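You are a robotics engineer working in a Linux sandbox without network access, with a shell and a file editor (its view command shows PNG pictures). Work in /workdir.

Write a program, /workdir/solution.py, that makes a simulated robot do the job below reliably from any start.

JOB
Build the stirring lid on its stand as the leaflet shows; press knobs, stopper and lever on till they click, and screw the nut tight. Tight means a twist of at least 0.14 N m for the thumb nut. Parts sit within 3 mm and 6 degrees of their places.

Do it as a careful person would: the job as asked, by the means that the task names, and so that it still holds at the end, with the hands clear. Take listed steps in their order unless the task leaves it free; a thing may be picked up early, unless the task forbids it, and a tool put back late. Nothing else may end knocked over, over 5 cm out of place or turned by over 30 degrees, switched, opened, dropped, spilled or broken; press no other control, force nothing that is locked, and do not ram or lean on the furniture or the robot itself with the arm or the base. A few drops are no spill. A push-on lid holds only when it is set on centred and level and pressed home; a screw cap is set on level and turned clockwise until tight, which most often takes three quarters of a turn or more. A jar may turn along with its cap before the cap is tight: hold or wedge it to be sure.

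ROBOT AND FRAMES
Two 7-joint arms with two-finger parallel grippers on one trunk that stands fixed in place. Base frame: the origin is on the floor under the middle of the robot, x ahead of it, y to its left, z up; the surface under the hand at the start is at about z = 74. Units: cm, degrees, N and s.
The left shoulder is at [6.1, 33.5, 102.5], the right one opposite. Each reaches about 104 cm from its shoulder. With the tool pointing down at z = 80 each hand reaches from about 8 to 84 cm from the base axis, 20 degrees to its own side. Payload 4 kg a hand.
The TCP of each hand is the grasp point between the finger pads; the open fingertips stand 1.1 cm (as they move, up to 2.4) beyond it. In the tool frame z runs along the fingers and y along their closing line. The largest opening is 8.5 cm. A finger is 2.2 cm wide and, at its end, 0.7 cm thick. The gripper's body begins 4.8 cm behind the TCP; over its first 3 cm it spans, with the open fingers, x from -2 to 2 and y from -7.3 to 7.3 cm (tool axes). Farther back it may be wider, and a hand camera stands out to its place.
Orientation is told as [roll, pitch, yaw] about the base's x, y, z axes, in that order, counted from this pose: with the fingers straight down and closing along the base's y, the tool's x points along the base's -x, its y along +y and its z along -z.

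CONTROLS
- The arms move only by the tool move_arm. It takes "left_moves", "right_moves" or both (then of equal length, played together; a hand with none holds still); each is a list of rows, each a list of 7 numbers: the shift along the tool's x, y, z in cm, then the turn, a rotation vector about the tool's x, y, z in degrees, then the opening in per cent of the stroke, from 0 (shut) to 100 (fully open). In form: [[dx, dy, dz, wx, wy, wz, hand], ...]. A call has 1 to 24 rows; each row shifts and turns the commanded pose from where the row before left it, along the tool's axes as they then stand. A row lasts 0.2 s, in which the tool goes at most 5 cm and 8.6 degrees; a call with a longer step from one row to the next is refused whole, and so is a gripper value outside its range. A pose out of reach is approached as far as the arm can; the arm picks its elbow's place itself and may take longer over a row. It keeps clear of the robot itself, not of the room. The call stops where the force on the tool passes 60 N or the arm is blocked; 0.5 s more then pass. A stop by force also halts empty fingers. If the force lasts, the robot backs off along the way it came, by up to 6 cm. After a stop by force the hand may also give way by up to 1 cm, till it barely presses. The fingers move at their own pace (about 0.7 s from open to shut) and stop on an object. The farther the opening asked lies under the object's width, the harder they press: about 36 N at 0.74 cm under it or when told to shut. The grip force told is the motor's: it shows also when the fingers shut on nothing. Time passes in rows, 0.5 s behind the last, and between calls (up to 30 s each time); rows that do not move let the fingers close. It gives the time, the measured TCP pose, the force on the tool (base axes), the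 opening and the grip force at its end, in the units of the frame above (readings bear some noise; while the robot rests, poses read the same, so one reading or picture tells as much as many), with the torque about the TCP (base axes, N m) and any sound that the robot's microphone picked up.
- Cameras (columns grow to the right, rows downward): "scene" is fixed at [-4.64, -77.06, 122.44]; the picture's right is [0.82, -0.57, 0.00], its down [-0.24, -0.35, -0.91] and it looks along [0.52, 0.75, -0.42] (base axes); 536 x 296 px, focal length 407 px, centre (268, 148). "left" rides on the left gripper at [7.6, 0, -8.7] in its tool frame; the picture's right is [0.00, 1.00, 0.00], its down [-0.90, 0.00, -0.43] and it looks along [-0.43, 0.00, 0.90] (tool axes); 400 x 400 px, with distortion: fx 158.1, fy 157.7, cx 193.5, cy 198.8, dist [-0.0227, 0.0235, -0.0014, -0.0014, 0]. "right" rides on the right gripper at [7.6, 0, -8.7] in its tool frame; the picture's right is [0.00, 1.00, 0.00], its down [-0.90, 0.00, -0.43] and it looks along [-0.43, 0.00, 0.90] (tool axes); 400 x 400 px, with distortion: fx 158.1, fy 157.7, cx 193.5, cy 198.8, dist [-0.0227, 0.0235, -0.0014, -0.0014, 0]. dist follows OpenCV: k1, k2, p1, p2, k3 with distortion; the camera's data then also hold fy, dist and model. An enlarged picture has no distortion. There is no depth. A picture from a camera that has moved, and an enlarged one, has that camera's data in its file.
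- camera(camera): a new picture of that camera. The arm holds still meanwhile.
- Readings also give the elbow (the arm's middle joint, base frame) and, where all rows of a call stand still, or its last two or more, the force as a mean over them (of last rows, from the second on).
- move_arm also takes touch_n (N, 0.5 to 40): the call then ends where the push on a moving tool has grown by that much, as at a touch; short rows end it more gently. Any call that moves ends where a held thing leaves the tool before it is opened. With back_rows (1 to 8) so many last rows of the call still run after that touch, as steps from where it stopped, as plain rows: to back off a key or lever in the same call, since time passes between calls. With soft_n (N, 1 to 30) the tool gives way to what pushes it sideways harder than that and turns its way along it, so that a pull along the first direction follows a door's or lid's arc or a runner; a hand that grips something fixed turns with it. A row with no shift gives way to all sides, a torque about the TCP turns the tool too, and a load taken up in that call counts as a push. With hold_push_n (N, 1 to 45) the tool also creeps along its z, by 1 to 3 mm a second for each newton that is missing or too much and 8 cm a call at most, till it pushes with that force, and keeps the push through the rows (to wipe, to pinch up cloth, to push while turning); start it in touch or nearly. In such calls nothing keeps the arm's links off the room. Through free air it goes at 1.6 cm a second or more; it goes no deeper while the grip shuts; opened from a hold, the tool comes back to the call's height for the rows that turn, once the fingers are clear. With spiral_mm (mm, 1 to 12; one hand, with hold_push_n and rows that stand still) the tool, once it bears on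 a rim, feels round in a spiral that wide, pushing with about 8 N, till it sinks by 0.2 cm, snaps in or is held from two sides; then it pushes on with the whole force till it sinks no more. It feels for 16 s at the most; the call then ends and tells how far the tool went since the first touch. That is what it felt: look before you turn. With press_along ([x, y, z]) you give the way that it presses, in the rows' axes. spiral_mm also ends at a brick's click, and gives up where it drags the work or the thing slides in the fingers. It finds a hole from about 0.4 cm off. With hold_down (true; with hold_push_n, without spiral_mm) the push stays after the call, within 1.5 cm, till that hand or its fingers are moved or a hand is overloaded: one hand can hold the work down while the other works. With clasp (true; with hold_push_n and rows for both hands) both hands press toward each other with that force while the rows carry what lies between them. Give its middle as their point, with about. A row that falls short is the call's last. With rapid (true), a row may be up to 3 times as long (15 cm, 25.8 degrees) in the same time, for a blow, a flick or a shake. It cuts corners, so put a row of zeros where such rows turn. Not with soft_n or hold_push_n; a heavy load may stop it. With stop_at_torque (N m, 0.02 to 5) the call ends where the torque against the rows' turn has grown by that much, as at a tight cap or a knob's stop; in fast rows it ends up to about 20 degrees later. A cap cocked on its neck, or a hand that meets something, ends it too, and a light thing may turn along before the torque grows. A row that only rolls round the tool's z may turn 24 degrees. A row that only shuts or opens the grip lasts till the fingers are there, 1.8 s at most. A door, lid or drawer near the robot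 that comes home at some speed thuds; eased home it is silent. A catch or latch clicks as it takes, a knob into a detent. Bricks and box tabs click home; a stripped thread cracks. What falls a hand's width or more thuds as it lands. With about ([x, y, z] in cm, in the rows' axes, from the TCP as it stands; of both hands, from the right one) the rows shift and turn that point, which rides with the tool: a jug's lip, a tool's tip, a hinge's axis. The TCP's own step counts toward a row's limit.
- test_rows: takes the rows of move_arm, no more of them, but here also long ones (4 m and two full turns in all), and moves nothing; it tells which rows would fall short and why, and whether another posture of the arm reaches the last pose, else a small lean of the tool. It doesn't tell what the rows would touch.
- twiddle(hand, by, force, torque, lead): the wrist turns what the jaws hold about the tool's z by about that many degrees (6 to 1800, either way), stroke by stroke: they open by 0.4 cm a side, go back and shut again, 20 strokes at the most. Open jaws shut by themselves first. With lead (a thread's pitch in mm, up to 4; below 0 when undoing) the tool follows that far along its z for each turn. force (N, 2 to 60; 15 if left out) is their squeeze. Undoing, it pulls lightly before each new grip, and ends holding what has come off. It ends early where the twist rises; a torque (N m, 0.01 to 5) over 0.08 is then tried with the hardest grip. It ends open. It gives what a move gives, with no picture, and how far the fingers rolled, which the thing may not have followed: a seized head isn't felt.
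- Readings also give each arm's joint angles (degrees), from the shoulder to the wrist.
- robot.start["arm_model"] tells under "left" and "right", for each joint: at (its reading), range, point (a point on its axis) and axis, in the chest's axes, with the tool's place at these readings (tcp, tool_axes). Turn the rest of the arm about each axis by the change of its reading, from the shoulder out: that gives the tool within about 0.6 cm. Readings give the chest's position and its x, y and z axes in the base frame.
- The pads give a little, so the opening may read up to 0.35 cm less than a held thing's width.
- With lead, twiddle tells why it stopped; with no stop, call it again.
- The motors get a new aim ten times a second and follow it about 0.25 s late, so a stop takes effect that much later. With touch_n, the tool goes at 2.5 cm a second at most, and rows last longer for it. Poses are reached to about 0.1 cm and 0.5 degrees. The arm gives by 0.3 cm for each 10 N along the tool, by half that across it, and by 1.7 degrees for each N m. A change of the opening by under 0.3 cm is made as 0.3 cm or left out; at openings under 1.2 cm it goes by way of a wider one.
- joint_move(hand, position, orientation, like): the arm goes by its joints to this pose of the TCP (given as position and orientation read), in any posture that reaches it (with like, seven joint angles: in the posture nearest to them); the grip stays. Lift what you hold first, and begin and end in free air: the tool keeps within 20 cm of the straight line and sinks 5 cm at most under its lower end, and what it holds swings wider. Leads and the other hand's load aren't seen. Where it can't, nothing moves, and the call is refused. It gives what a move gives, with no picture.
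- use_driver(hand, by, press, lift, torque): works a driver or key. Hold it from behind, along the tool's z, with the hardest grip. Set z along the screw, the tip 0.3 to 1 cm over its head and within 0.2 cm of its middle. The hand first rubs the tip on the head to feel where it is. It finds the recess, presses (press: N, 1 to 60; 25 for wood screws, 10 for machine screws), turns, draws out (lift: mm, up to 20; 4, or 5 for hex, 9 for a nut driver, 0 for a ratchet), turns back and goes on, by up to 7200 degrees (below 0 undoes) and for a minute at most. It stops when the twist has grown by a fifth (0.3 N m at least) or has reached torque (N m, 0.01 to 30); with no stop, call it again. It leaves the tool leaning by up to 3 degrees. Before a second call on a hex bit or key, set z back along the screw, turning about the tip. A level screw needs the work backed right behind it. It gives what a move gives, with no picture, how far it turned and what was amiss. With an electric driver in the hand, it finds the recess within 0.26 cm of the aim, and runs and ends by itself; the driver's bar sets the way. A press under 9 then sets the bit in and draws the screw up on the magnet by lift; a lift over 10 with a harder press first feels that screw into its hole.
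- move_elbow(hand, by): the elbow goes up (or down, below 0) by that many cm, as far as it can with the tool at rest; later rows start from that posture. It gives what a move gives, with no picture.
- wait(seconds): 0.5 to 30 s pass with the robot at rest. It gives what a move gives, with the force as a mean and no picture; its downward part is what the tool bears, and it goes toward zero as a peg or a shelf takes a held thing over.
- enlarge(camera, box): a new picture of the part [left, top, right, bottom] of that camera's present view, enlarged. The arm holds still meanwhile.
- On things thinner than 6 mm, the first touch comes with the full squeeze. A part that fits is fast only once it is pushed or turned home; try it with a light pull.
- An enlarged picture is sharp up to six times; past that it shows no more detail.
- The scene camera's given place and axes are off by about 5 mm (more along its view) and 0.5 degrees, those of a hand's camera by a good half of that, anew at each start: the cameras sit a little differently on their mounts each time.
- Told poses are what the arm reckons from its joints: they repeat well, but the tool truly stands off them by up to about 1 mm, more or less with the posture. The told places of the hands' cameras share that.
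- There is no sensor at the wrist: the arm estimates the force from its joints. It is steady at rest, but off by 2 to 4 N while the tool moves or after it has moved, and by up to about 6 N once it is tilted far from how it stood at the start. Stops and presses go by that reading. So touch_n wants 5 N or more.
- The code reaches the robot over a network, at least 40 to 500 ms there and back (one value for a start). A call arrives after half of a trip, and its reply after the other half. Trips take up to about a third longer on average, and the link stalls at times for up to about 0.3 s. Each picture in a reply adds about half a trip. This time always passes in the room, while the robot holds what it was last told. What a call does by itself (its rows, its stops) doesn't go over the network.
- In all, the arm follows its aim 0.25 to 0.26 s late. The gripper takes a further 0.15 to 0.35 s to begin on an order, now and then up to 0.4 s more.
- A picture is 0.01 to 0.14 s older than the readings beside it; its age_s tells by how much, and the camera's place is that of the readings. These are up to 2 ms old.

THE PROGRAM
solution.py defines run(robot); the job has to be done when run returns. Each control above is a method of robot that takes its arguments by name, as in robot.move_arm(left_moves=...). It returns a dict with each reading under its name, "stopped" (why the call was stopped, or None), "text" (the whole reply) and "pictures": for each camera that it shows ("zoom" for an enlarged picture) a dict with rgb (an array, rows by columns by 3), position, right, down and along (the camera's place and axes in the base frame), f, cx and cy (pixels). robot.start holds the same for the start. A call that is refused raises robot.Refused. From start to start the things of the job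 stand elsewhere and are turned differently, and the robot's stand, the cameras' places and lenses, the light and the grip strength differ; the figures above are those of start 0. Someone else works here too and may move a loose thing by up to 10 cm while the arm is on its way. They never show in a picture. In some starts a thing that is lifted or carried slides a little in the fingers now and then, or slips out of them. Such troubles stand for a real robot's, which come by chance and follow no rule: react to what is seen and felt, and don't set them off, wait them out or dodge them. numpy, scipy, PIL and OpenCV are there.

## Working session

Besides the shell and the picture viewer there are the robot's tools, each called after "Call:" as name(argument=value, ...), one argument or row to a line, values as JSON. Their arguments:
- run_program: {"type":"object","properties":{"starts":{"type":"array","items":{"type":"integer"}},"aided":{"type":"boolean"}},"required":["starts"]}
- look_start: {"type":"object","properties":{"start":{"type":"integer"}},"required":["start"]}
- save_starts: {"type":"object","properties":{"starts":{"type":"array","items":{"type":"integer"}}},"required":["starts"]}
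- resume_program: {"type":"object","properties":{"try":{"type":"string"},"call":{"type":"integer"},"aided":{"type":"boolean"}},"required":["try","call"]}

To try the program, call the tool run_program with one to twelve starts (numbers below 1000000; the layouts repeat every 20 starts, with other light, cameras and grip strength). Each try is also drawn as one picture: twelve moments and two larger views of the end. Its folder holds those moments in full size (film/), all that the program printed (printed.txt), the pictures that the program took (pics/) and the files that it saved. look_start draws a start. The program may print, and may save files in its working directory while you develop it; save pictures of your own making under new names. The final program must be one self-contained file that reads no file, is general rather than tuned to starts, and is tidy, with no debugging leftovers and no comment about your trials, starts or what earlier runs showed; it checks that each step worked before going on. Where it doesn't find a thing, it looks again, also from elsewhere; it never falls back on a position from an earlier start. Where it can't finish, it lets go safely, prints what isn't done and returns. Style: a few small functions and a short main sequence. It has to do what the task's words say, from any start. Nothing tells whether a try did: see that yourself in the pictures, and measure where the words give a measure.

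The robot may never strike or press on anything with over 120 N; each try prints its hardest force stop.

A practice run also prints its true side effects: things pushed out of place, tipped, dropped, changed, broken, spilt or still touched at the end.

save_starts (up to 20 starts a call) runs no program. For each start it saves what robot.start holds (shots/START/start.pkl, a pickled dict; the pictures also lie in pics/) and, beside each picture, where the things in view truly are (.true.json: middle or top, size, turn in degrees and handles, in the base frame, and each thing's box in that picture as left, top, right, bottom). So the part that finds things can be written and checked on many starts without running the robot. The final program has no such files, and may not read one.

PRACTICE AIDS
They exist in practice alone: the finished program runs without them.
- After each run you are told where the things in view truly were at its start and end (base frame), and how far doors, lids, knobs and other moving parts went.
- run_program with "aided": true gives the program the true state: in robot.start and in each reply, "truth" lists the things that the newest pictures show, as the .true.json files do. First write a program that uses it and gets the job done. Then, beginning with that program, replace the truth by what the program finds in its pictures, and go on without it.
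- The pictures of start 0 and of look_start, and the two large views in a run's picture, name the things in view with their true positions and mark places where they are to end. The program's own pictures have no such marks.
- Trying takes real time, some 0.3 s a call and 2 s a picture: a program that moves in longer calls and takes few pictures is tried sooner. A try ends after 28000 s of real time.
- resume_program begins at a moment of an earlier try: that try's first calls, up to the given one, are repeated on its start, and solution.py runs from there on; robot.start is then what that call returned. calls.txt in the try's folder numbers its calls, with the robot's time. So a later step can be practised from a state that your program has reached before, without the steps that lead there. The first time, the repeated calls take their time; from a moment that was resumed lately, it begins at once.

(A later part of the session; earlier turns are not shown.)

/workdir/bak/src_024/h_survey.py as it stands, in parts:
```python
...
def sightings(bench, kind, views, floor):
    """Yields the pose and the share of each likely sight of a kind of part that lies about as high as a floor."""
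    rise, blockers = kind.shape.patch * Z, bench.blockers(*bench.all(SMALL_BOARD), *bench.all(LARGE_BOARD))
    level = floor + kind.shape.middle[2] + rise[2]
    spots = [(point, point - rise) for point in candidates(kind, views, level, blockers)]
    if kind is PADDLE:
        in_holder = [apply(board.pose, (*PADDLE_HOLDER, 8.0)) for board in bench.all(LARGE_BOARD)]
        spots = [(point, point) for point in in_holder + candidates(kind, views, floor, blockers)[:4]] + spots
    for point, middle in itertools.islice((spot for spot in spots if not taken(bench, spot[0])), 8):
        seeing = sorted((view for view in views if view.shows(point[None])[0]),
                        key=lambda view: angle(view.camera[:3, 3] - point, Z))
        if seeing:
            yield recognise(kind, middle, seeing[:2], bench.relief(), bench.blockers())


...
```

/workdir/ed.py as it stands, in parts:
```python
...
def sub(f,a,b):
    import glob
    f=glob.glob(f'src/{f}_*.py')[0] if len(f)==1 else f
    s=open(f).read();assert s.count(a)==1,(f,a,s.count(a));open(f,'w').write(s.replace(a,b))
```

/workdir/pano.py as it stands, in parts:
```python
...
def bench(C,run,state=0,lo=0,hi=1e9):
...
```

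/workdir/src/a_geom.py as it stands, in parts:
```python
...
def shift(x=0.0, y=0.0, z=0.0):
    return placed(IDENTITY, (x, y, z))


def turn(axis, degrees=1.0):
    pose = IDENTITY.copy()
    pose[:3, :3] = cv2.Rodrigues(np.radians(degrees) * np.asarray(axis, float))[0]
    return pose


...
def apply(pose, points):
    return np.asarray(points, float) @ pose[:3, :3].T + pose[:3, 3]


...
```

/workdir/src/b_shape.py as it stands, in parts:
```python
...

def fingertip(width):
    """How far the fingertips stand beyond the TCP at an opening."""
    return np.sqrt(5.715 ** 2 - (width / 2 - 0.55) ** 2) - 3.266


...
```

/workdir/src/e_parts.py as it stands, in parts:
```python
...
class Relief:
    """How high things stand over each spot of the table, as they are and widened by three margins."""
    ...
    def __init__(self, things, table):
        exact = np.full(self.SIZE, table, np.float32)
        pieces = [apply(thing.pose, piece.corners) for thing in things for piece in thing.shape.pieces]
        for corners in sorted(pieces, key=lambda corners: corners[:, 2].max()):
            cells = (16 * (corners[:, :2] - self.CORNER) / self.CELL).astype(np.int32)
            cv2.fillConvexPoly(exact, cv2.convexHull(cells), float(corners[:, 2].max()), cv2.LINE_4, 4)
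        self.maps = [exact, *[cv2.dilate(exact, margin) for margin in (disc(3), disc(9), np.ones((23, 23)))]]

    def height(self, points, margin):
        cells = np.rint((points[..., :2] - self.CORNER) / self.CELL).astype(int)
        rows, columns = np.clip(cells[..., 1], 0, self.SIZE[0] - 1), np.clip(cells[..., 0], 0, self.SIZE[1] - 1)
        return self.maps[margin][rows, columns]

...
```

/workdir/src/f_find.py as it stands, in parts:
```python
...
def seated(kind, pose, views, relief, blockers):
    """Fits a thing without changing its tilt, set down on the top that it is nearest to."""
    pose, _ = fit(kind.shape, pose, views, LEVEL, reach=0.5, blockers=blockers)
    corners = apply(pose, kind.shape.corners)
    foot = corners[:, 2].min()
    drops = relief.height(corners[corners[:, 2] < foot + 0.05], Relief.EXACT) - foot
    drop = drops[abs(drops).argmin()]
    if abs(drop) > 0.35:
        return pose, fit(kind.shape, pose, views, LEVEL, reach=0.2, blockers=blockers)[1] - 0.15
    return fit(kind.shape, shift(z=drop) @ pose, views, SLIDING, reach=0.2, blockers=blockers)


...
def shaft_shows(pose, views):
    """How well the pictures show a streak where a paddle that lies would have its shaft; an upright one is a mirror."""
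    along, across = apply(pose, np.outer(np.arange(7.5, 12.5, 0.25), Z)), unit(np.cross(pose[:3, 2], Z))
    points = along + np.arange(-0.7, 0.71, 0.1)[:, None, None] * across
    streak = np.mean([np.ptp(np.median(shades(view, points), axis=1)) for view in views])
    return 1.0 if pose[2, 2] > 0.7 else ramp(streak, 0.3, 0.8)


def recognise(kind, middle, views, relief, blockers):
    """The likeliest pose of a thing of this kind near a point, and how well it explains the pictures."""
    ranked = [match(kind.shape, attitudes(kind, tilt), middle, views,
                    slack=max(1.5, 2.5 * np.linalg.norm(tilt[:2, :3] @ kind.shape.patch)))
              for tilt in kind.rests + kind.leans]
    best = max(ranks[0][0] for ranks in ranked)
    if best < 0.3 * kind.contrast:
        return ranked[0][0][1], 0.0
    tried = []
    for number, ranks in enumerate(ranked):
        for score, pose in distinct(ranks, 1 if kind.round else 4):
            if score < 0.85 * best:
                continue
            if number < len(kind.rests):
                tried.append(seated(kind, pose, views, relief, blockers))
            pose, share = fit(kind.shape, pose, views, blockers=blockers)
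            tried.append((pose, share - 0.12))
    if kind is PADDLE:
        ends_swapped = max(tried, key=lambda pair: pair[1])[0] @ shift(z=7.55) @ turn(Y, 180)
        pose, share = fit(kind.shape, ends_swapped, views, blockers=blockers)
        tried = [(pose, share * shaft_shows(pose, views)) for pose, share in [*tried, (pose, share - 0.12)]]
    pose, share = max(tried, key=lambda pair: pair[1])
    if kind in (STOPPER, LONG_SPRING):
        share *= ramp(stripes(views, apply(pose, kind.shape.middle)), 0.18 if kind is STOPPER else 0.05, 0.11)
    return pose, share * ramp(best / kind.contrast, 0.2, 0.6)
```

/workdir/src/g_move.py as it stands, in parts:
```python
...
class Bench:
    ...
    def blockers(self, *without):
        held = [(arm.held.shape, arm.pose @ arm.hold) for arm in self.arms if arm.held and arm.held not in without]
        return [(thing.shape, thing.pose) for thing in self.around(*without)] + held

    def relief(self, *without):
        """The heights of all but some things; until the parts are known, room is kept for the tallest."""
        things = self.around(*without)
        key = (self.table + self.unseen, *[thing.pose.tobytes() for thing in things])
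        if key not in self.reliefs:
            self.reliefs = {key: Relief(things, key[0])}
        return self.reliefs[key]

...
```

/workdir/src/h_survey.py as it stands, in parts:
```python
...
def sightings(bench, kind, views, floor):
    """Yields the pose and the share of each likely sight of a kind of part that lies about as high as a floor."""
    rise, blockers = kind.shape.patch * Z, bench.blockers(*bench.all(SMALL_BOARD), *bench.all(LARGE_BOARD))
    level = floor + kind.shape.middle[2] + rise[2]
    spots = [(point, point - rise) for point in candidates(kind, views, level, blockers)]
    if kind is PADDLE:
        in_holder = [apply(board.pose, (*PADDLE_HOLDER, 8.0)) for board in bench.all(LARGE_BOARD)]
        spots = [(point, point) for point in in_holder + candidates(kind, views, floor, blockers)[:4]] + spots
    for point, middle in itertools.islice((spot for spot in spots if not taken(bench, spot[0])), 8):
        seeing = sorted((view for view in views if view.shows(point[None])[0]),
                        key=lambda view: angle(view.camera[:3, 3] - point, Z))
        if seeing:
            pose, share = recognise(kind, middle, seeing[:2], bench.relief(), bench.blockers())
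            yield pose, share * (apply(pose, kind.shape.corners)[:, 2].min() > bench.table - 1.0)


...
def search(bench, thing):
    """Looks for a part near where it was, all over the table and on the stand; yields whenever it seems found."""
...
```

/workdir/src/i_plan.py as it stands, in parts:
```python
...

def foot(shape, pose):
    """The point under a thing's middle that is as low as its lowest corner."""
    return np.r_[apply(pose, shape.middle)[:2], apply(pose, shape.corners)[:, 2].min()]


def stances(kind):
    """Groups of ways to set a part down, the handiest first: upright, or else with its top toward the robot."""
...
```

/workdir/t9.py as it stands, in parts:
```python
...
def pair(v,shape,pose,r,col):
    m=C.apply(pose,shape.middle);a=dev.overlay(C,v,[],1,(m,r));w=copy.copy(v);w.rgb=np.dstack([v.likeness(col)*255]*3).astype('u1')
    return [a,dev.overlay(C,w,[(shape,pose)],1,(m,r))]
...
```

```bash
cd /workdir; for s in 41 43; do sed -n '/===== 0/,$p' runs/042_start$s/calls.log | cut -c1-300 | grep -v enlarge; done
```

```text
===== 0 paddle
93 locate move_arm r=(4,[0.05,10.0,-2.05,-0.05,0.1,-0.27],100.0) -> [50.44,-12.8,97.37] [-0.1,0.0,-0.1] [-0.1,0.6,-0.3] 8.52 
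100 locate move_arm r=(4,[-0.03,11.93,-0.03,-0.05,0.01,0.13],100.0) -> [50.44,-0.86,97.4] [-0.1,0.0,-0.1] [0.3,-1.0,-0.7] 8.52 
   recognise paddle 0.71 [56.91 26.27 82.13] t0.3 y88.6 ERR [0.01 0.17 0.23] true t0 y-91
107 examine joint_move hand=right -> [51.06,-27.67,106.03] [-1.7,-1.0,-29.3] [1.5,1.1,0.1] 8.52 
108 examine joint_move hand=right -> [37.99,-45.99,112.11] [0.1,0.0,-60.0] [1.9,0.2,0.0] 8.52 
109 examine move_arm r=(2,[-0.01,0.0,0.03,0.15,0.01,0.23],100.0) -> [37.99,-46.02,112.08] [-0.1,0.1,-60.3] [1.6,0.2,-0.2] 8.52 
110 examine joint_move hand=left -> [58.52,42.07,92.02] [0.3,15.1,45.2] [0.7,2.1,1.0] 8.52 
111 examine move_arm l=(2,[0.06,0.01,-0.03,0.16,-0.22,0.1],100.0) -> [58.41,41.99,92.16] [-0.3,15.0,45.1] [1.0,1.7,1.6] 8.52 
113 examine move_arm l=(5,[12.82,-1.93,-0.0,-0.39,-15.12,0.03],100.0) -> [50.79,31.68,94.16] [0.3,-0.4,45.0] [0.1,0.1,1.9] 8.52 
115 examine move_arm l=(5,[1.96,-15.33,0.36,0.21,0.28,-0.09],100.0) -> [60.23,19.42,93.73] [0.0,-0.2,45.0] [1.5,-0.8,0.6] 8.52 
   recognise paddle 0.75 [56.97 26.18 76.07] t179.8 y-91.3 ERR [ 0.07  0.08 -5.83] true t0 y-91
   plan_move l 6.9 w0.8 pick(2.1 tilt 60 yaw -62 o2.0) place(1.5 tilt 18 yaw 5 o2.0) end tilt 105
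117 close_on move_arm l=(1,[0.0,0.0,0.0,0.0,0.0,0.0],23.5) -> [60.22,19.45,93.74] [-0.1,-0.2,45.0] [1.6,-0.8,0.9] 2.0 
118 travel joint_move hand=left -> [51.75,18.51,87.85] [39.6,4.6,161.0] [3.5,1.2,-1.9] 2.0 
119 travel joint_move hand=left -> [56.27,26.2,88.24] [3.7,-60.2,-65.9] [1.9,-14.8,22.9] 1.92 
120 travel move_arm l=(2,[1.86,0.51,-0.3,-0.49,0.08,-2.26],23.5) -> [56.13,26.32,88.36] [1.5,-62.3,-63.6] [4.4,-22.2,34.5] 1.88 
   GOFAIL left goal [56.22 27.5  86.79] tilt 60 yaw -62 miss [ 1.87  0.61 -0.15 -0.71  2.12 -1.06] want [-30.58  46.33  -6.92 113.26 -79.04  56.51 -24.44] from [  6.8  39.5 -13.7  70.9   9.4  70.5 114.4] now [-29.7  45.8  -6.2 113.5 -79.9  59.3 -23.5]
121 travel joint_move hand=left -> [47.59,29.79,99.06] [26.0,-33.3,-125.6] [3.2,0.2,-1.4] 2.0 
122 travel joint_move hand=left -> [38.01,46.07,112.13] [0.1,0.2,-140.0] [1.3,-1.4,-0.4] 2.0 
123 travel move_arm l=(2,[-0.05,0.05,0.05,0.01,-0.32,-0.1],23.5) -> [38.01,45.91,112.03] [0.1,-0.3,-140.0] [1.7,-0.6,-0.3] 2.0 
124 travel joint_move hand=left -> [48.15,30.48,98.5] [25.8,-32.7,-124.8] [2.3,0.7,-0.2] 2.0 
125 travel joint_move hand=left -> [56.53,27.36,88.34] [4.8,-60.1,-65.8] [3.7,-1.3,25.4] 2.04 
126 travel move_arm l=(2,[1.47,-0.27,0.53,0.7,0.0,-2.22],23.5) -> [56.56,27.45,88.3] [4.7,-59.9,-65.1] [4.1,-0.8,52.6] 2.08 
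   GOFAIL left goal [56.22 27.5  86.79] tilt 60 yaw -62 miss [ 1.4  -0.33  0.57  1.21 -0.22 -1.88] want [-30.58  46.33  -6.92 113.26 -79.04  56.51 -24.44] from [-21.8   4.4   0.5  88.2  -0.2  87.6 -17.6] now [-30.1  44.3  -6.5 113.7 -79.9  56.5 -23.8]
cpu 96
===== 0 paddle
95 examine move_arm r=(9,[-1.25,-18.75,-16.62,0.09,0.4,59.95],100.0) -> [38.09,-45.99,112.15] [-0.3,0.2,-60.0] [2.2,-0.5,-2.6] 8.51 
96 examine joint_move hand=left -> [45.71,44.44,104.03] [-4.6,10.3,52.2] [1.0,0.6,-1.3] 8.51 
97 examine joint_move hand=left -> [51.89,40.38,91.91] [-0.1,14.9,45.0] [0.7,-1.6,1.6] 8.51 
98 examine move_arm l=(2,[0.02,0.07,-0.04,-0.18,0.13,-0.02],100.0) -> [51.72,40.45,91.98] [0.0,14.9,45.1] [0.1,-2.3,1.4] 8.51 
100 examine move_arm l=(5,[12.85,-2.04,-0.08,-0.09,-14.87,0.07],100.0) -> [44.19,30.06,94.22] [0.3,0.3,44.7] [0.1,-1.5,0.6] 8.51 
102 examine move_arm l=(5,[1.93,-15.31,0.55,0.23,-0.27,-0.32],100.0) -> [53.68,17.81,93.59] [-0.1,0.2,45.2] [0.7,-0.1,1.8] 8.51 
   recognise paddle 0.75 [50.32 24.66 76.08] t179.6 y-87.1 ERR [ 0.02 -0.04 -5.82] true t0 y-87
   plan_move l 5.5 w0.8 pick(2.1 tilt 60 yaw -68 o2.0) place(0.2 tilt 15 yaw -0 o2.0) end tilt 105
104 close_on move_arm l=(1,[0.0,0.0,0.0,0.0,0.0,0.0],23.5) -> [53.66,17.82,93.59] [0.0,-0.2,45.2] [0.8,-1.1,1.3] 2.04 
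105 travel joint_move hand=left -> [44.4,18.64,87.65] [38.8,0.2,158.2] [0.7,0.9,0.7] 2.04 
106 travel joint_move hand=left -> [49.52,24.77,88.24] [4.1,-59.9,-71.9] [-2.5,-17.0,31.4] 1.92 
107 travel move_arm l=(2,[1.8,0.58,-0.31,-0.3,0.26,-2.12],23.5) -> [49.42,24.94,88.37] [1.5,-62.2,-69.5] [-1.9,-21.2,40.1] 1.89 
   GOFAIL left goal [49.67 26.09 86.86] tilt 60 yaw -68 miss [ 1.8   0.64 -0.16 -0.84  2.49 -0.84] want [-33.24  44.21  -7.18 120.57 -74.48  57.6  -18.44] from [  6.1  32.8 -18.8  84.5  11.4  64.5 107.8] now [-32.6  43.9  -6.7 120.7 -74.8  60.5 -17.7]
108 travel joint_move hand=left -> [44.23,30.18,97.98] [24.2,-34.3,-127.8] [1.6,0.4,1.3] 2.04 
109 travel joint_move hand=left -> [37.97,46.06,112.12] [0.2,-0.1,-140.0] [-0.6,0.4,0.7] 2.04 
110 travel move_arm l=(2,[-0.02,0.07,0.05,0.12,0.13,-0.02],23.5) -> [38.04,45.87,112.01] [-0.1,0.3,-140.0] [-2.3,0.6,0.5] 2.04 
111 travel joint_move hand=left -> [44.7,30.69,97.63] [24.1,-33.1,-126.4] [0.3,0.3,1.8] 2.04 
112 travel joint_move hand=left -> [49.83,25.99,88.27] [5.4,-59.6,-72.1] [0.8,0.1,32.4] 2.07 
113 travel move_arm l=(2,[1.29,-0.17,0.57,0.84,-0.01,-2.24],23.5) -> [49.81,25.59,88.31] [4.0,-60.5,-70.7] [3.5,-1.2,54.8] 2.07 
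   GOFAIL left goal [49.67 26.09 86.86] tilt 60 yaw -68 miss [ 1.52  0.02  0.26  0.63  0.83 -1.48] want [-33.24  44.21  -7.18 120.57 -74.48  57.6  -18.44] from [-23.3   4.1  -1.4  88.6   0.3  87.  -18.2] now [-32.7  42.7  -6.8 121.1 -75.4  58.6 -17.5]
cpu 41
```

```bash
cd /workdir; cat ed.py; cat near.py; python - <<'E'
from ed import sub
sub('f','''    if kind is PADDLE:
        ends_swapped = max(tried, key=lambda pair: pair[1])[0] @ shift(z=7.55) @ turn(Y, 180)
        pose, share = fit(kind.shape, ends_swapped, views, blockers=blockers)
        tried = [(pose, share * shaft_shows(pose, views)) for pose, share in [*tried, (pose, share - 0.12)]]
    pose, share = max(tried, key=lambda pair: pair[1])
''','''    if kind is PADDLE:
        ends_swapped = max(tried, key=lambda pair: pair[1])[0] @ shift(z=7.55) @ turn(Y, 180)
        pose, share = fit(kind.shape, ends_swapped, views, blockers=blockers)
        tried = [(pose, share * shaft_shows(pose, views)) for pose, share in [*tried, (pose, share - 0.12)]]
    tried = [(pose, share * (foot(kind.shape, pose)[2] > relief.table - 1.0)) for pose, share in tried]
    pose, share = max(tried, key=lambda pair: pair[1])
''')
sub('i','''def foot(shape, pose):
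    """The point under a thing's middle that is as low as its lowest corner."""
    return np.r_[apply(pose, shape.middle)[:2], apply(pose, shape.corners)[:, 2].min()]


''','')
sub('b','''def fingertip(width):''','''def foot(shape, pose):
    """The point under a thing's middle that is as low as its lowest corner."""
    return np.r_[apply(pose, shape.middle)[:2], apply(pose, shape.corners)[:, 2].min()]


def fingertip(width):''')
sub('e','''        exact = np.full(self.SIZE, table, np.float32)
''','''        self.table, exact = table, np.full(self.SIZE, table, np.float32)
''')
sub('h','''            pose, share = recognise(kind, middle, seeing[:2], bench.relief(), bench.blockers())
            yield pose, share * (apply(pose, kind.shape.corners)[:, 2].min() > bench.table - 1.0)
''','''            yield recognise(kind, middle, seeing[:2], bench.relief(), bench.blockers())
''')
sub('f','''    corners = apply(pose, kind.shape.corners)
    foot = corners[:, 2].min()
    drops = relief.height(corners[corners[:, 2] < foot + 0.05], Relief.EXACT) - foot
''','''    corners = apply(pose, kind.shape.corners)
    lowest = corners[:, 2].min()
    drops = relief.height(corners[corners[:, 2] < lowest + 0.05], Relief.EXACT) - lowest
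''')
E
grep -n "foot" src/*.py; grep -n -B3 -A3 "" /dev/null; awk '{print $1,$2,$4}' runs/041_start40/calls.txt | sed -n 700,900p | tr '\n' ';' | cut -c1-100; ls runs/041_start40/film
```

```text
import os;os.chdir('/workdir')
def sub(f,a,b):
    import glob
    f=glob.glob(f'src/{f}_*.py')[0] if len(f)==1 else f
    s=open(f).read();assert s.count(a)==1,(f,a,s.count(a));open(f,'w').write(s.replace(a,b))
"""near.py run x y z lo hi [n] [radius]: crops round a point from a run's pictures"""
import sys,glob,json,os,numpy as np,cv2,dev
run=glob.glob('/workdir/runs/'+sys.argv[1]+'*')[0];p=np.array(sys.argv[2:5],float);lo,hi=map(int,sys.argv[5:7]);n=int((sys.argv+[8])[7]);R=float((sys.argv+[8,8])[8]);ims=[]
for f in sorted(glob.glob(run+'/pics/*_zoom.json'),key=lambda f:int(os.path.basename(f).split('_')[0])):
    k=int(os.path.basename(f).split('_')[0])
    if not lo<=k<=hi: continue
    c=json.load(open(f));q=np.array([c['right'],c['down'],c['along']])@(p-c['position'])
    if q[2]<1: continue
    u=c['f']*q[:2]/q[2]+[c['cx'],c['cy']];im=cv2.imread(f[:-4]+'png')[...,::-1];h=im.shape[0]
    if u.min()<.1*h or u.max()>.9*h: continue
    z=160/(R*c['f']/q[2]);o=cv2.warpAffine(im.copy(),np.column_stack([z*np.eye(2),160-z*u]),(320,320),flags=cv2.INTER_CUBIC);cv2.putText(o,str(k),(3,15),0,.5,(255,0,255),1);ims.append(o)
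print(len(ims));ims=[ims[i] for i in np.unique(np.linspace(0,len(ims)-1,n).astype(int))];dev.sheet(ims,4)
src/b_shape.py:116:def foot(shape, pose):
src/d_arm.py:52:        foot = (span ** 2 + upper ** 2 - fore ** 2) / (2 * span)
src/d_arm.py:56:        elbow = foot * along + np.sqrt(upper ** 2 - foot ** 2) * out
src/f_find.py:107:    tried = [(pose, share * (foot(kind.shape, pose)[2] > relief.table - 1.0)) for pose, share in tried]
src/i_plan.py:143:        goals = [placed(pose, spot - foot(kind.shape, pose)) for pose in turns]
src/i_plan.py:152:    base = foot(thing.shape, thing.pose)
700 1291.5 move_arm;701 1293.4 move_arm;702 1293.8 enlarge;703 1295.6 move_arm;704 1298.6 joint_move
00_0s.png
01_86s.png
02_142s.png
03_339s.png
04_514s.png
05_877s.png
06_1085s.png
07_1486s.png
08_1833s.png
09_2500s.png
10_2920s.png
11_3263s.png
```

View /workdir/runs/041_start40/film.png

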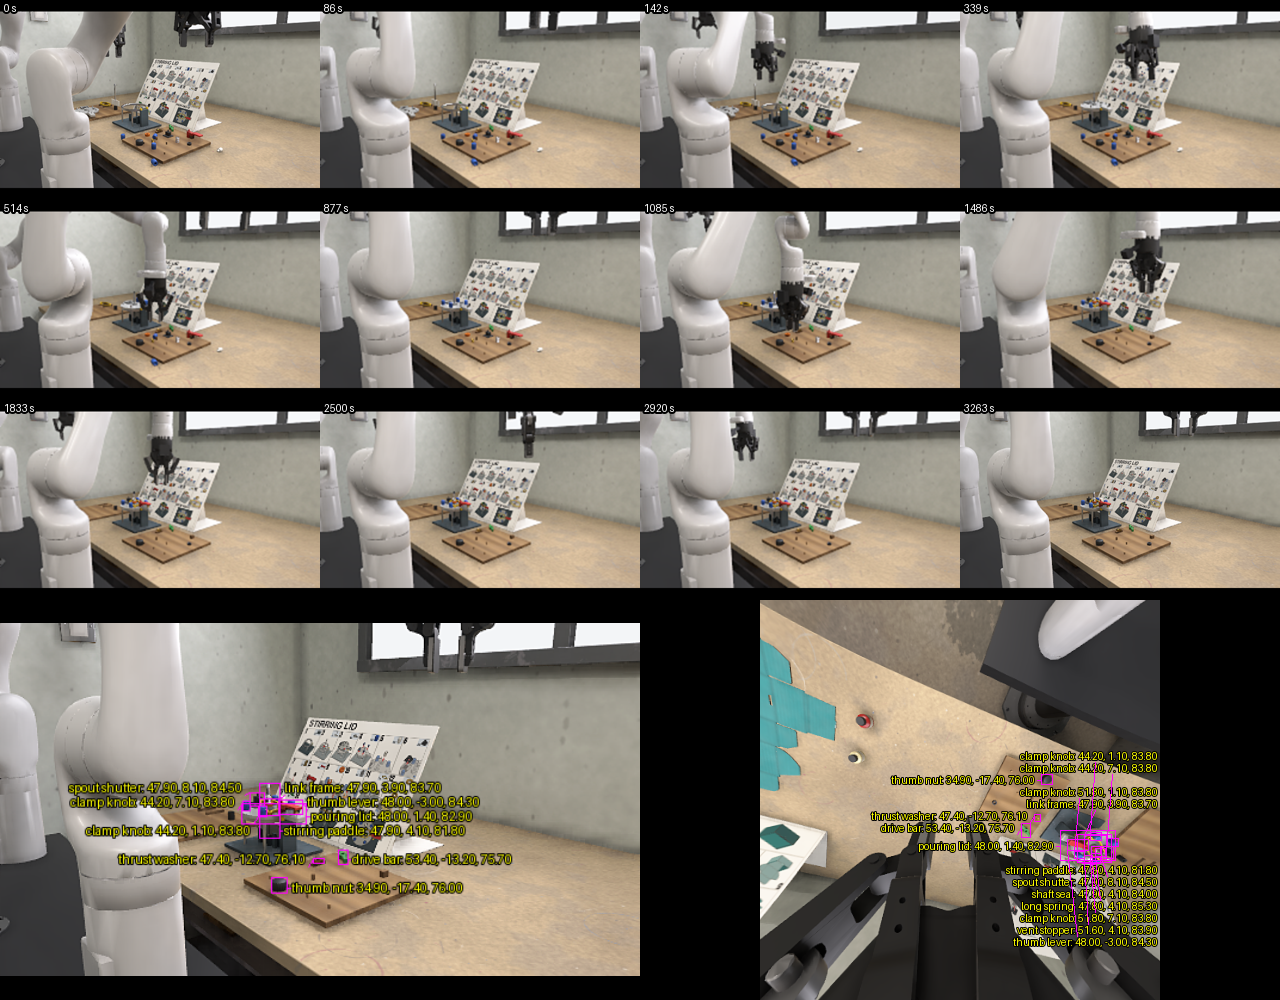

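```bash
cd /workdir; sed -i 's/        foot = (span \*\* 2/        share = (span ** 2/; s/elbow = foot \* along + np.sqrt(upper \*\* 2 - foot \*\* 2)/elbow = share * along + np.sqrt(upper ** 2 - share ** 2)/' src/d_arm.py; sed -n 50,57p src/d_arm.py; awk '{print $1,$2,$4}' runs/041_start40/calls.txt | sed -n 795,900p | tr '\n' ';'; ls runs/041_start40/pics | head -3;  ls runs/041_start40/pics | wc -l
```

```text
        along = unit(wrist - self.shoulder)
        side = unit(np.cross(Z, along))
        share = (span ** 2 + upper ** 2 - fore ** 2) / (2 * span)
        swivel = np.arange(-30.0, 51.0, 5.0)
        out = (np.outer(np.cos(np.radians(swivel)), np.cross(along, side))
               + np.outer(np.sin(np.radians(swivel)), side * self.outward))
        elbow = share * along + np.sqrt(upper ** 2 - share ** 2) * out
        z = unit(elbow)
795 1459.1 enlarge;796 1459.7 enlarge;797 1460.3 enlarge;798 1463.3 move_arm;799 1468.7 joint_move;800 1474.1 joint_move;801 1479.4 joint_move;802 1480.7 move_arm;803 1481.1 enlarge;804 1481.7 enlarge;805 1482.3 enlarge;806 1482.9 enlarge;807 1483.5 enlarge;808 1484.1 enlarge;809 1486.2 move_arm;810 1486.6 enlarge;811 1487.2 enlarge;812 1487.8 enlarge;813 1488.4 enlarge;814 1489.0 enlarge;815 1489.6 enlarge;816 1493.5 move_arm;817 1493.9 enlarge;818 1494.5 enlarge;819 1495.1 enlarge;820 1495.7 enlarge;821 1496.3 enlarge;822 1496.9 enlarge;823 1498.8 move_arm;824 1499.3 enlarge;825 1499.9 enlarge;826 1500.5 enlarge;827 1501.1 enlarge;828 1501.6 enlarge;829 1502.2 enlarge;830 1505.4 joint_move;831 1507.9 joint_move;832 1509.2 move_arm;833 1509.6 enlarge;834 1510.2 enlarge;835 1510.8 enlarge;836 1511.4 enlarge;837 1511.9 enlarge;838 1512.5 enlarge;839 1514.9 move_arm;840 1515.3 enlarge;841 1515.9 enlarge;842 1516.5 enlarge;843 1517.0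 enlarge;844 1517.6 enlarge;845 1518.2 enlarge;846 1521.4 move_arm;847 1524.3 joint_move;848 1527.1 joint_move;849 1528.4 move_arm;850 1528.8 enlarge;851 1529.3 enlarge;852 1529.9 enlarge;853 1530.5 enlarge;854 1531.1 enlarge;855 1531.7 enlarge;856 1533.6 move_arm;857 1534.0 enlarge;858 1534.6 enlarge;859 1535.2 enlarge;860 1535.8 enlarge;861 1536.4 enlarge;862 1536.9 enlarge;863 1539.1 move_arm;864 1539.5 enlarge;865 1540.0 enlarge;866 1540.7 enlarge;867 1541.2 enlarge;868 1541.9 enlarge;869 1542.5 enlarge;870 1544.5 move_arm;871 1544.8 enlarge;872 1545.4 enlarge;873 1546.0 enlarge;874 1546.6 enlarge;875 1547.2 enlarge;876 1547.8 enlarge;877 1551.3 joint_move;878 1552.6 move_arm;879 1555.6 joint_move;880 1558.4 joint_move;881 1559.7 move_arm;882 1560.0 enlarge;883 1560.7 enlarge;884 1561.2 enlarge;885 1561.8 enlarge;886 1562.4 enlarge;887 1563.0 enlarge;888 1565.2 move_arm;889 1565.6 enlarge;890 1566.2 enlarge;891 1566.8 enlarge;892 1567.4 enlarge;893 1568.0 enlarge;894 1568.5 enlarge;895 1575.2 joint_move;896 1580.8 joint_move;897 1586.5 joint_move;898 1587.8 move_arm;899 1588.2 enlarge;900 1588.8 enlarge;000_left.json
000_left.png
000_right.json
2520
```

```bash
cd /workdir; awk '{print $1,$2,substr($4,1,1)}' runs/041_start40/calls.txt | sed -n 700,795p | tr '\n' ';'; python near.py 041_start40 47.9 4.0 85 375 440 16 7
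```

```text
700 1291.5 m;701 1293.4 m;702 1293.8 e;703 1295.6 m;704 1298.6 j;705 1299.9 m;706 1300.3 e;707 1301.0 e;708 1302.5 m;709 1302.9 e;710 1303.6 e;711 1305.1 m;712 1307.8 m;713 1309.7 m;714 1311.8 m;715 1312.2 e;716 1312.8 e;717 1314.4 m;718 1314.8 e;719 1315.5 e;720 1317.0 m;721 1319.3 m;722 1336.8 m;723 1338.7 m;724 1340.6 m;725 1341.0 e;726 1341.8 e;727 1343.4 m;728 1343.8 e;729 1344.5 e;730 1346.1 m;731 1348.8 m;732 1350.7 m;733 1352.8 m;734 1353.2 e;735 1353.9 e;736 1355.5 m;737 1355.8 e;738 1356.5 e;739 1358.1 m;740 1360.8 m;741 1366.2 m;742 1367.7 m;743 1369.8 m;744 1370.2 e;745 1370.9 e;746 1373.6 m;747 1373.9 e;748 1379.0 j;749 1380.2 m;750 1380.6 e;751 1382.6 m;752 1383.0 e;753 1386.0 j;754 1388.5 j;755 1389.7 m;756 1392.6 j;757 1393.9 m;758 1394.3 e;759 1396.5 m;760 1396.8 e;761 1398.8 m;762 1399.2 e;763 1402.8 m;764 1407.2 j;765 1408.5 m;766 1408.9 e;767 1410.5 m;768 1413.6 m;769 1415.6 m;770 1417.5 m;771 1417.9 e;772 1421.5 j;773 1423.4 m;774 1425.5 m;775 1425.9 e;776 1428.1 m;777 1428.5 e;778 1431.0 m;779 1431.4 e;780 1437.3 j;781 1442.6 j;782 1447.8 j;783 1449.1 m;784 1449.5 e;785 1450.1 e;786 1450.7 e;787 1451.2 e;788 1451.8 e;789 1452.4 e;790 1455.6 j;791 1456.9 m;792 1457.3 e;793 1457.9 e;794 1458.5 e;795 1459.1 e;3
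```

View /workdir/v/a.png

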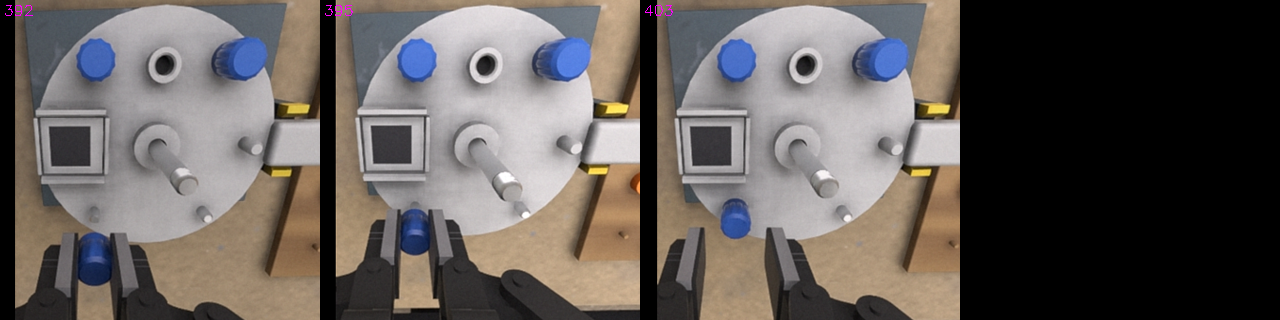

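```bash
cd /workdir; python near.py 041_start40 47.9 4.0 85 744 900 12 7
```

```text
21
```

View /workdir/v/a.png

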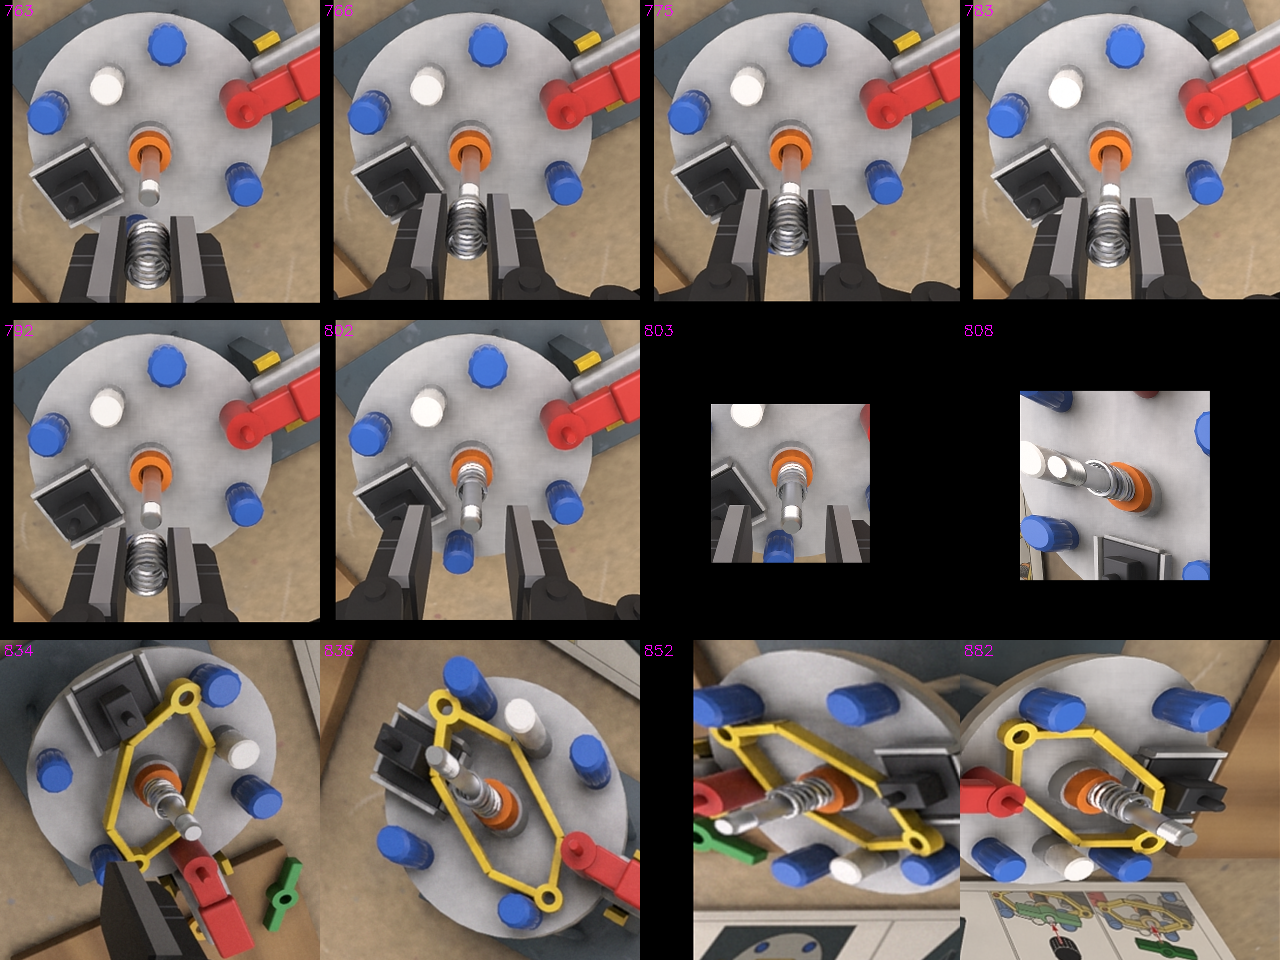

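```bash
cd /workdir; grep -H "left the tool\|SLIDE" runs/*/calls.log | cut -c1-260 | sed 's/runs.//; s/.calls.log//' | grep -v "twiddle" | tail -70
```

```text
026_start31:   SLIDE stopper tool [-0.06  0.09  3.49] world [ 0.    0.1  -3.49] tilt 0 true t90 y-49 w2.24
026_start31:   SLIDE stopper tool [0.19 0.02 0.06] world [-0.06 -0.13 -0.15] tilt 1 true t1 y177 w1.27
026_start31:   SLIDE shutter tool [-0.    0.13  3.51] world [-0.11  0.01 -3.51] tilt 0 true t0 y-89 w2.20
026_start31:   SLIDE short spring tool [-0.01  0.09  3.4 ] world [ 0.01 -0.09 -3.4 ] tilt -0 true t0 y77 w2.04
026_start31:   SLIDE lever tool [-0.58  0.04 -0.54] world [ 0.04 -0.58  0.54] tilt -17 true t35 y-87 w1.60
026_start31:   SLIDE lever tool [-1.84 -0.22  1.28] world [-0.23 -1.84 -1.28] tilt -22 true t13 y-87 w2.64
026_start31:   SLIDE seal tool [-2.23  0.19  2.7 ] world [-0.2   0.3  -3.49] tilt 40 true t90 y-175 w2.68
026_start31:   SLIDE seal tool [-9.3  -3.86  4.59] world [-2.88 -5.97 -8.86] tilt 120 true t180 y125 w1.60
026_start31:   SLIDE seal tool [-5.6  24.11 -4.57] world [  6.24 -24.25  -2.56] tilt 44 true t180 y125 w1.60
026_start31:   SLIDE seal tool [ 9.52 -0.08 -5.52] world [-0.05  0.07 11.  ] tilt -0 true t180 y125 w1.60
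026_start31:   SLIDE seal tool [-0.07  0.03 -0.15] world [ 0.07 -0.01  0.15] tilt -8 true t172 y82 w1.68
026_start31:   SLIDE long spring tool [ 0.   -0.01  3.49] world [-0.01  0.   -3.49] tilt 0 true t0 y-178 w2.41
026_start31:   SLIDE link frame tool [ 0.04 -0.08  8.34] world [ 0.07 -0.02 -8.34] tilt 0 true t0 y-90 w5.20
026_start31:   SLIDE washer tool [ 0.9  -0.02  3.47] world [ 0.01 -0.   -3.59] tilt 0 true t0 y-95 w2.96
026_start31:   SLIDE drive bar tool [0.01 0.02 3.49] world [-0.    0.   -3.49] tilt 0 true t0 y67 w2.79
026_start31:   SLIDE thumb nut tool [-2.79  0.07  2.18] world [ 0.4  -0.2  -3.51] tilt 0 true t180 y175 w3.31
026_start32:   SLIDE paddle tool [0.04 0.09 3.59] world [-0.1   0.01 -3.59] tilt 0 true t0 y-84 w1.80
026_start32:   SLIDE lid tool [-0.72  0.26  3.29] world [-0.02  0.3  -3.37] tilt 0 true t0 y-60 w3.16
026_start32:   SLIDE knob tool [0.04 0.09 3.49] world [ 0.1   0.01 -3.49] tilt 0 true t0 y-90 w2.44
026_start32:   SLIDE knob tool [ 0.02  0.22 -0.02] world [0.04 0.22 0.02] tilt 0 true t90 y-105 w1.48
026_start32:   SLIDE knob tool [-3.85 -0.31 -0.05] world [-0.71  1.88 -3.3 ] tilt 90 true t180 y82 w2.48
026_start32:   SLIDE knob tool [ 0.14 -0.17  0.02] world [ 0.18  0.12 -0.02] tilt 0 true t88 y-105 w1.48
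026_start32:   SLIDE stopper tool [3.31 0.05 5.08] world [ 4.82 -0.46 -3.64] tilt 22 true t80 y-100 w2.28
026_start32:   SLIDE stopper tool [-0.15 -0.1  -0.08] world [-0.2  -0.   -0.01] tilt 10 true t90 y-99 w0.00
026_start32:   SLIDE stopper tool [ 0.19  0.02 -0.07] world [-0.12  0.15  0.07] tilt 0 true t0 y39 w1.28
026_start32:   SLIDE shutter tool [ 0.01 -0.    3.49] world [ 0.   -0.   -3.49] tilt 0 true t0 y-90 w2.20
026_start32:   SLIDE seal tool [8.99 2.87 2.48] world [ 2.9   8.6  -3.59] tilt 36 true t90 y71 w2.64
026_start32:   SLIDE seal tool [ 0.12  0.07 -0.05] world [0.07 0.07 0.11] tilt -62 true t59 y115 w1.56
026_start32:   SLIDE seal tool [0.   0.07 0.04] world [ 0.08  0.03 -0.01] tilt -75 true t21 y-176 w1.56
026_start32:   SLIDE seal tool [-0.05  0.07  0.03] world [ 0.06  0.07 -0.02] tilt -13 true t15 y-112 w1.56
026_start32:   SLIDE seal tool [-0.07  0.02 -0.01] world [0.07 0.02 0.03] tilt -5 true t10 y-112 w1.56
026_start32:   SLIDE long spring tool [-0.04  0.07  8.49] world [ 0.02 -0.   -8.49] tilt 0 true t0 y-59 w2.36
026_start32:   SLIDE link frame tool [0.   0.01 3.59] world [-0.01 -0.   -3.59] tilt 0 true t0 y-87 w5.20
026_start32:   SLIDE washer tool [ 3.   -0.11 11.2 ] world [ -0.01  -0.12 -11.6 ] tilt -0 true t0 y-92 w2.96
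026_start32:   SLIDE thumb nut tool [ 0.92 -0.02  3.47] world [ 0.01 -0.   -3.59] tilt 0 true t0 y27 w3.36
027_start21:140 travel joint_move hand=left -> [49.6,25.47,87.55] [0.3,-0.5,-164.1] [2.0,1.1,-1.0] 0.0 stopped (left hand): the held thing left the tool; the commanded pose is now the measured one
027_start28:144 travel joint_move hand=left -> [39.03,27.05,82.51] [0.7,-0.1,-33.6] [1.3,-0.8,2.1] 0.0 stopped (left hand): the held thing left the tool; the commanded pose is now the measured one
027_start28:   SLIDE lid tool [ 0.07 -0.4   0.1 ] world [ 0.38  0.14 -0.1 ] tilt 2 true t2 y-82 w2.04
028_start21:   SLIDE paddle tool [-0.09  0.07  3.5 ] world [-0.01  0.1  -3.5 ] tilt 0 true t0 y-87 w1.80
028_start28:   SLIDE paddle tool [ 0.   -0.02  3.57] world [ 0.01 -0.   -3.57] tilt 0 true t0 y-87 w1.77
028_start30:   SLIDE paddle tool [-0.02  0.02  3.5 ] world [ 0.    0.01 -3.5 ] tilt 0 true t0 y-81 w1.77
029_start21:   SLIDE paddle tool [-12.5    4.8   12.58] world [  2.43  13.14 -12.6 ] tilt 129 true t129 y56 w1.80
029_start21:   SLIDE paddle tool [-1.26 -2.99  3.99] world [ 3.2 -0.5 -4. ] tilt -37 true t92 y34 w0.00
029_start21:   SLIDE paddle tool [-0.09  0.04  0.1 ] world [-0.11 -0.03 -0.07] tilt -76 true t54 y61 w0.81
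029_start21:   SLIDE paddle tool [0.02 0.03 0.05] world [ 0.01 -0.01 -0.06] tilt -40 true t34 y101 w0.81
029_start21:   SLIDE paddle tool [-0.03  0.05 -0.03] world [ 0.02 -0.06 -0.  ] tilt 108 true t88 y150 w0.81
029_start21:   SLIDE paddle tool [ 0.26 -0.08 -0.26] world [-0.07  0.04  0.37] tilt -3 true t85 y150 w0.81
029_start28:   SLIDE paddle tool [ 0.06 -0.11 11.79] world [  0.03  -0.18 -11.79] tilt 0 true t0 y-83 w1.77
029_start28:   SLIDE paddle tool [-0.74  8.85  4.29] world [-7.2  5.2 -4.3] tilt 73 true t73 y-148 w0.00
029_start30:   SLIDE paddle tool [-4.81  9.09 14.89] world [ -1.22  10.16 -14.93] tilt 93 true t93 y172 w1.77
029_start30:   SLIDE paddle tool [0.88 0.49 1.6 ] world [-1.  -0.1 -1.6] tilt -1 true t92 y170 w0.00
029_start30:192 travel move_arm r=(4,[9.07,0.43,-6.22,0.0,0.0,0.0],0.0) -> [32.18,9.67,90.77] [4.0,55.4,168.3] [1.6,-4.6,1.0] 0.0 stopped in row 4 (right hand): the held thing left the tool; the commanded pose is now the measured one
029_start30:254 take move_arm r=(5,[2.86,-0.47,-1.96,0.0,0.0,0.0],0.0) -> [25.8,10.63,80.11] [-13.4,54.7,155.5] [0.1,-2.0,0.6] 0.0 stopped in row 5 (right hand): the held thing left the tool; the commanded pose is now the measured one
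029_start30:323 travel move_arm r=(5,[12.46,1.23,-8.25,0.0,0.0,0.0],0.0) -> [25.88,11.52,89.61] [8.5,56.1,173.5] [2.6,-2.0,1.9] 0.0 stopped in row 3 (right hand): the held thing left the tool; the commanded pose is now the measured one
029_start30:384 take move_arm r=(5,[2.91,0.23,-1.93,0.0,0.0,0.0],0.0) -> [24.8,11.29,79.24] [6.4,56.1,171.6] [1.0,-3.6,0.0] 0.0 stopped in row 4 (right hand): the held thing left the tool; the commanded pose is now the measured one
029_start30:   SLIDE paddle tool [-0.07 -0.04  0.13] world [ 0.03 -0.06 -0.14] tilt -4 true t65 y-46 w0.80
029_start5:   SLIDE paddle tool [-0.06 -0.13 11.64] world [ -0.06  -0.12 -11.64] tilt 2 true t2 y-95 w1.80
029_start5:   SLIDE paddle tool [0.09 0.19 0.09] world [ 0.12  0.17 -0.09] tilt -2 true t0 y-95 w0.00
031_start37:   SLIDE knob tool [-0.04 -0.03 -0.  ] world [-0.04 -0.02 -0.04] tilt 6 true t3 y86 w1.48
031_start37:704 close_on move_arm r=(1,[0.0,0.0,0.0,0.0,0.0,0.0],18.8) -> [37.03,-7.75,77.81] [-0.1,0.2,13.6] [1.1,-1.1,1.6] 1.6 stopped in row 1 (right hand): the held thing left the tool; the commanded pose is now the measured one
040_start33:   SLIDE paddle tool [ 0.05  0.05 -0.09] world [0.   0.08 0.08] tilt -16 true t89 y69 w0.77
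040_start33:   SLIDE paddle tool [ 0.14  0.03 -0.32] world [0.01 0.11 0.33] tilt 7 true t95 y77 w0.77
040_start33:   SLIDE paddle tool [-0.05  0.03 -0.02] world [0.03 0.02 0.05] tilt -7 true t94 y76 w0.79
040_start33:   SLIDE paddle tool [ 0.07 -0.   -0.03] world [0.01 0.   0.08] tilt 5 true t4 y-99 w0.79
040_start33:   SLIDE paddle tool [ 0.08 -0.06 -0.2 ] world [-0.12  0.06  0.18] tilt -3 true t1 y-97 w0.79
040_start33:   SLIDE paddle tool [ 0.1   0.02 -0.18] world [-0.09 -0.02  0.18] tilt 3 true t4 y-97 w0.79
040_start33:   SLIDE paddle tool [-0.03  0.07  0.03] world [ 0.01  0.07 -0.03] tilt 4 true t94 y105 w0.79
040_start33:   SLIDE paddle tool [ 0.2  -0.07  0.17] world [-0.02 -0.05 -0.26] tilt -2 true t89 y106 w0.77
040_start33:   SLIDE paddle tool [0.03 0.06 0.04] world [ 0.05 -0.06 -0.01] tilt 4 true t6 y-89 w0.77
040_start33:320 insert move_arm r=(3,[0.0,0.0,0.0,0.0,0.0,0.0],0.0) hold_push_n=8.0 press_along=[-0.6624671298685371,-0.00788618069366952,0.7490494709949466] spiral_mm=4.0 -> [51.45,14.04,89.57] [0.7,41.1,-178.5] [-2.1,-2.5,-0.5] 0.0 stopped in 
```

```bash
cd /workdir; python - <<'E'
import glob,re
for f in sorted(glob.glob('runs/*/calls.log')):
    L=open(f).read().split('\n');seat=''
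    for i,l in enumerate(L):
        if l.startswith('====='): seat=l[6:]
        if 'left the tool' in l and 'twiddle' not in l and not any('DROP' in x for x in L[max(0,i-4):i+1]):
            m=re.search(r'^(\d+) (\w+) (\w+).*?-> (\S+) \S+ \S+ (\S+)',l)
            print(f[5:-10],seat,*m.groups())
E
grep -c . runs/*/calls.log | wc -l
```

```text
020_start2 9 lever 731 push_home move_arm [52.99,14.24,87.43] 1.22
020_start4 6 stopper 522 take move_arm [57.63,-29.34,77.3] 0.0
020_start5 10 seal 877 take move_arm [26.95,-4.23,78.48] 1.8
021_start12 10 seal 783 take move_arm [31.63,-2.64,77.7] 1.71
021_start12 10 seal 856 travel move_arm [35.54,2.24,97.26] 1.57
021_start19 1 lid 149 take move_arm [35.36,26.42,82.47] 0.0
022_start16 9 lever 786 travel joint_move [39.5,-45.68,110.9] 1.92
024_start20 13 washer 3627 travel joint_move [44.14,-1.56,90.71] 0.0
025_start24 10 seal 1451 insert move_arm [48.16,4.78,90.96] 1.41
026_start28 0 paddle 165 travel move_arm [48.6,9.41,97.75] 0.0
027_start21 1 lid 140 travel joint_move [49.6,25.47,87.55] 0.0
027_start28 1 lid 144 travel joint_move [39.03,27.05,82.51] 0.0
029_start30 0 paddle 192 travel move_arm [32.18,9.67,90.77] 0.0
029_start30 0 paddle 254 take move_arm [25.8,10.63,80.11] 0.0
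029_start30 0 paddle 323 travel move_arm [25.88,11.52,89.61] 0.0
029_start30 0 paddle 384 take move_arm [24.8,11.29,79.24] 0.0
031_start37 10 seal 704 close_on move_arm [37.03,-7.75,77.81] 1.6
040_start33 0 paddle 320 insert move_arm [51.45,14.04,89.57] 0.0
81
```

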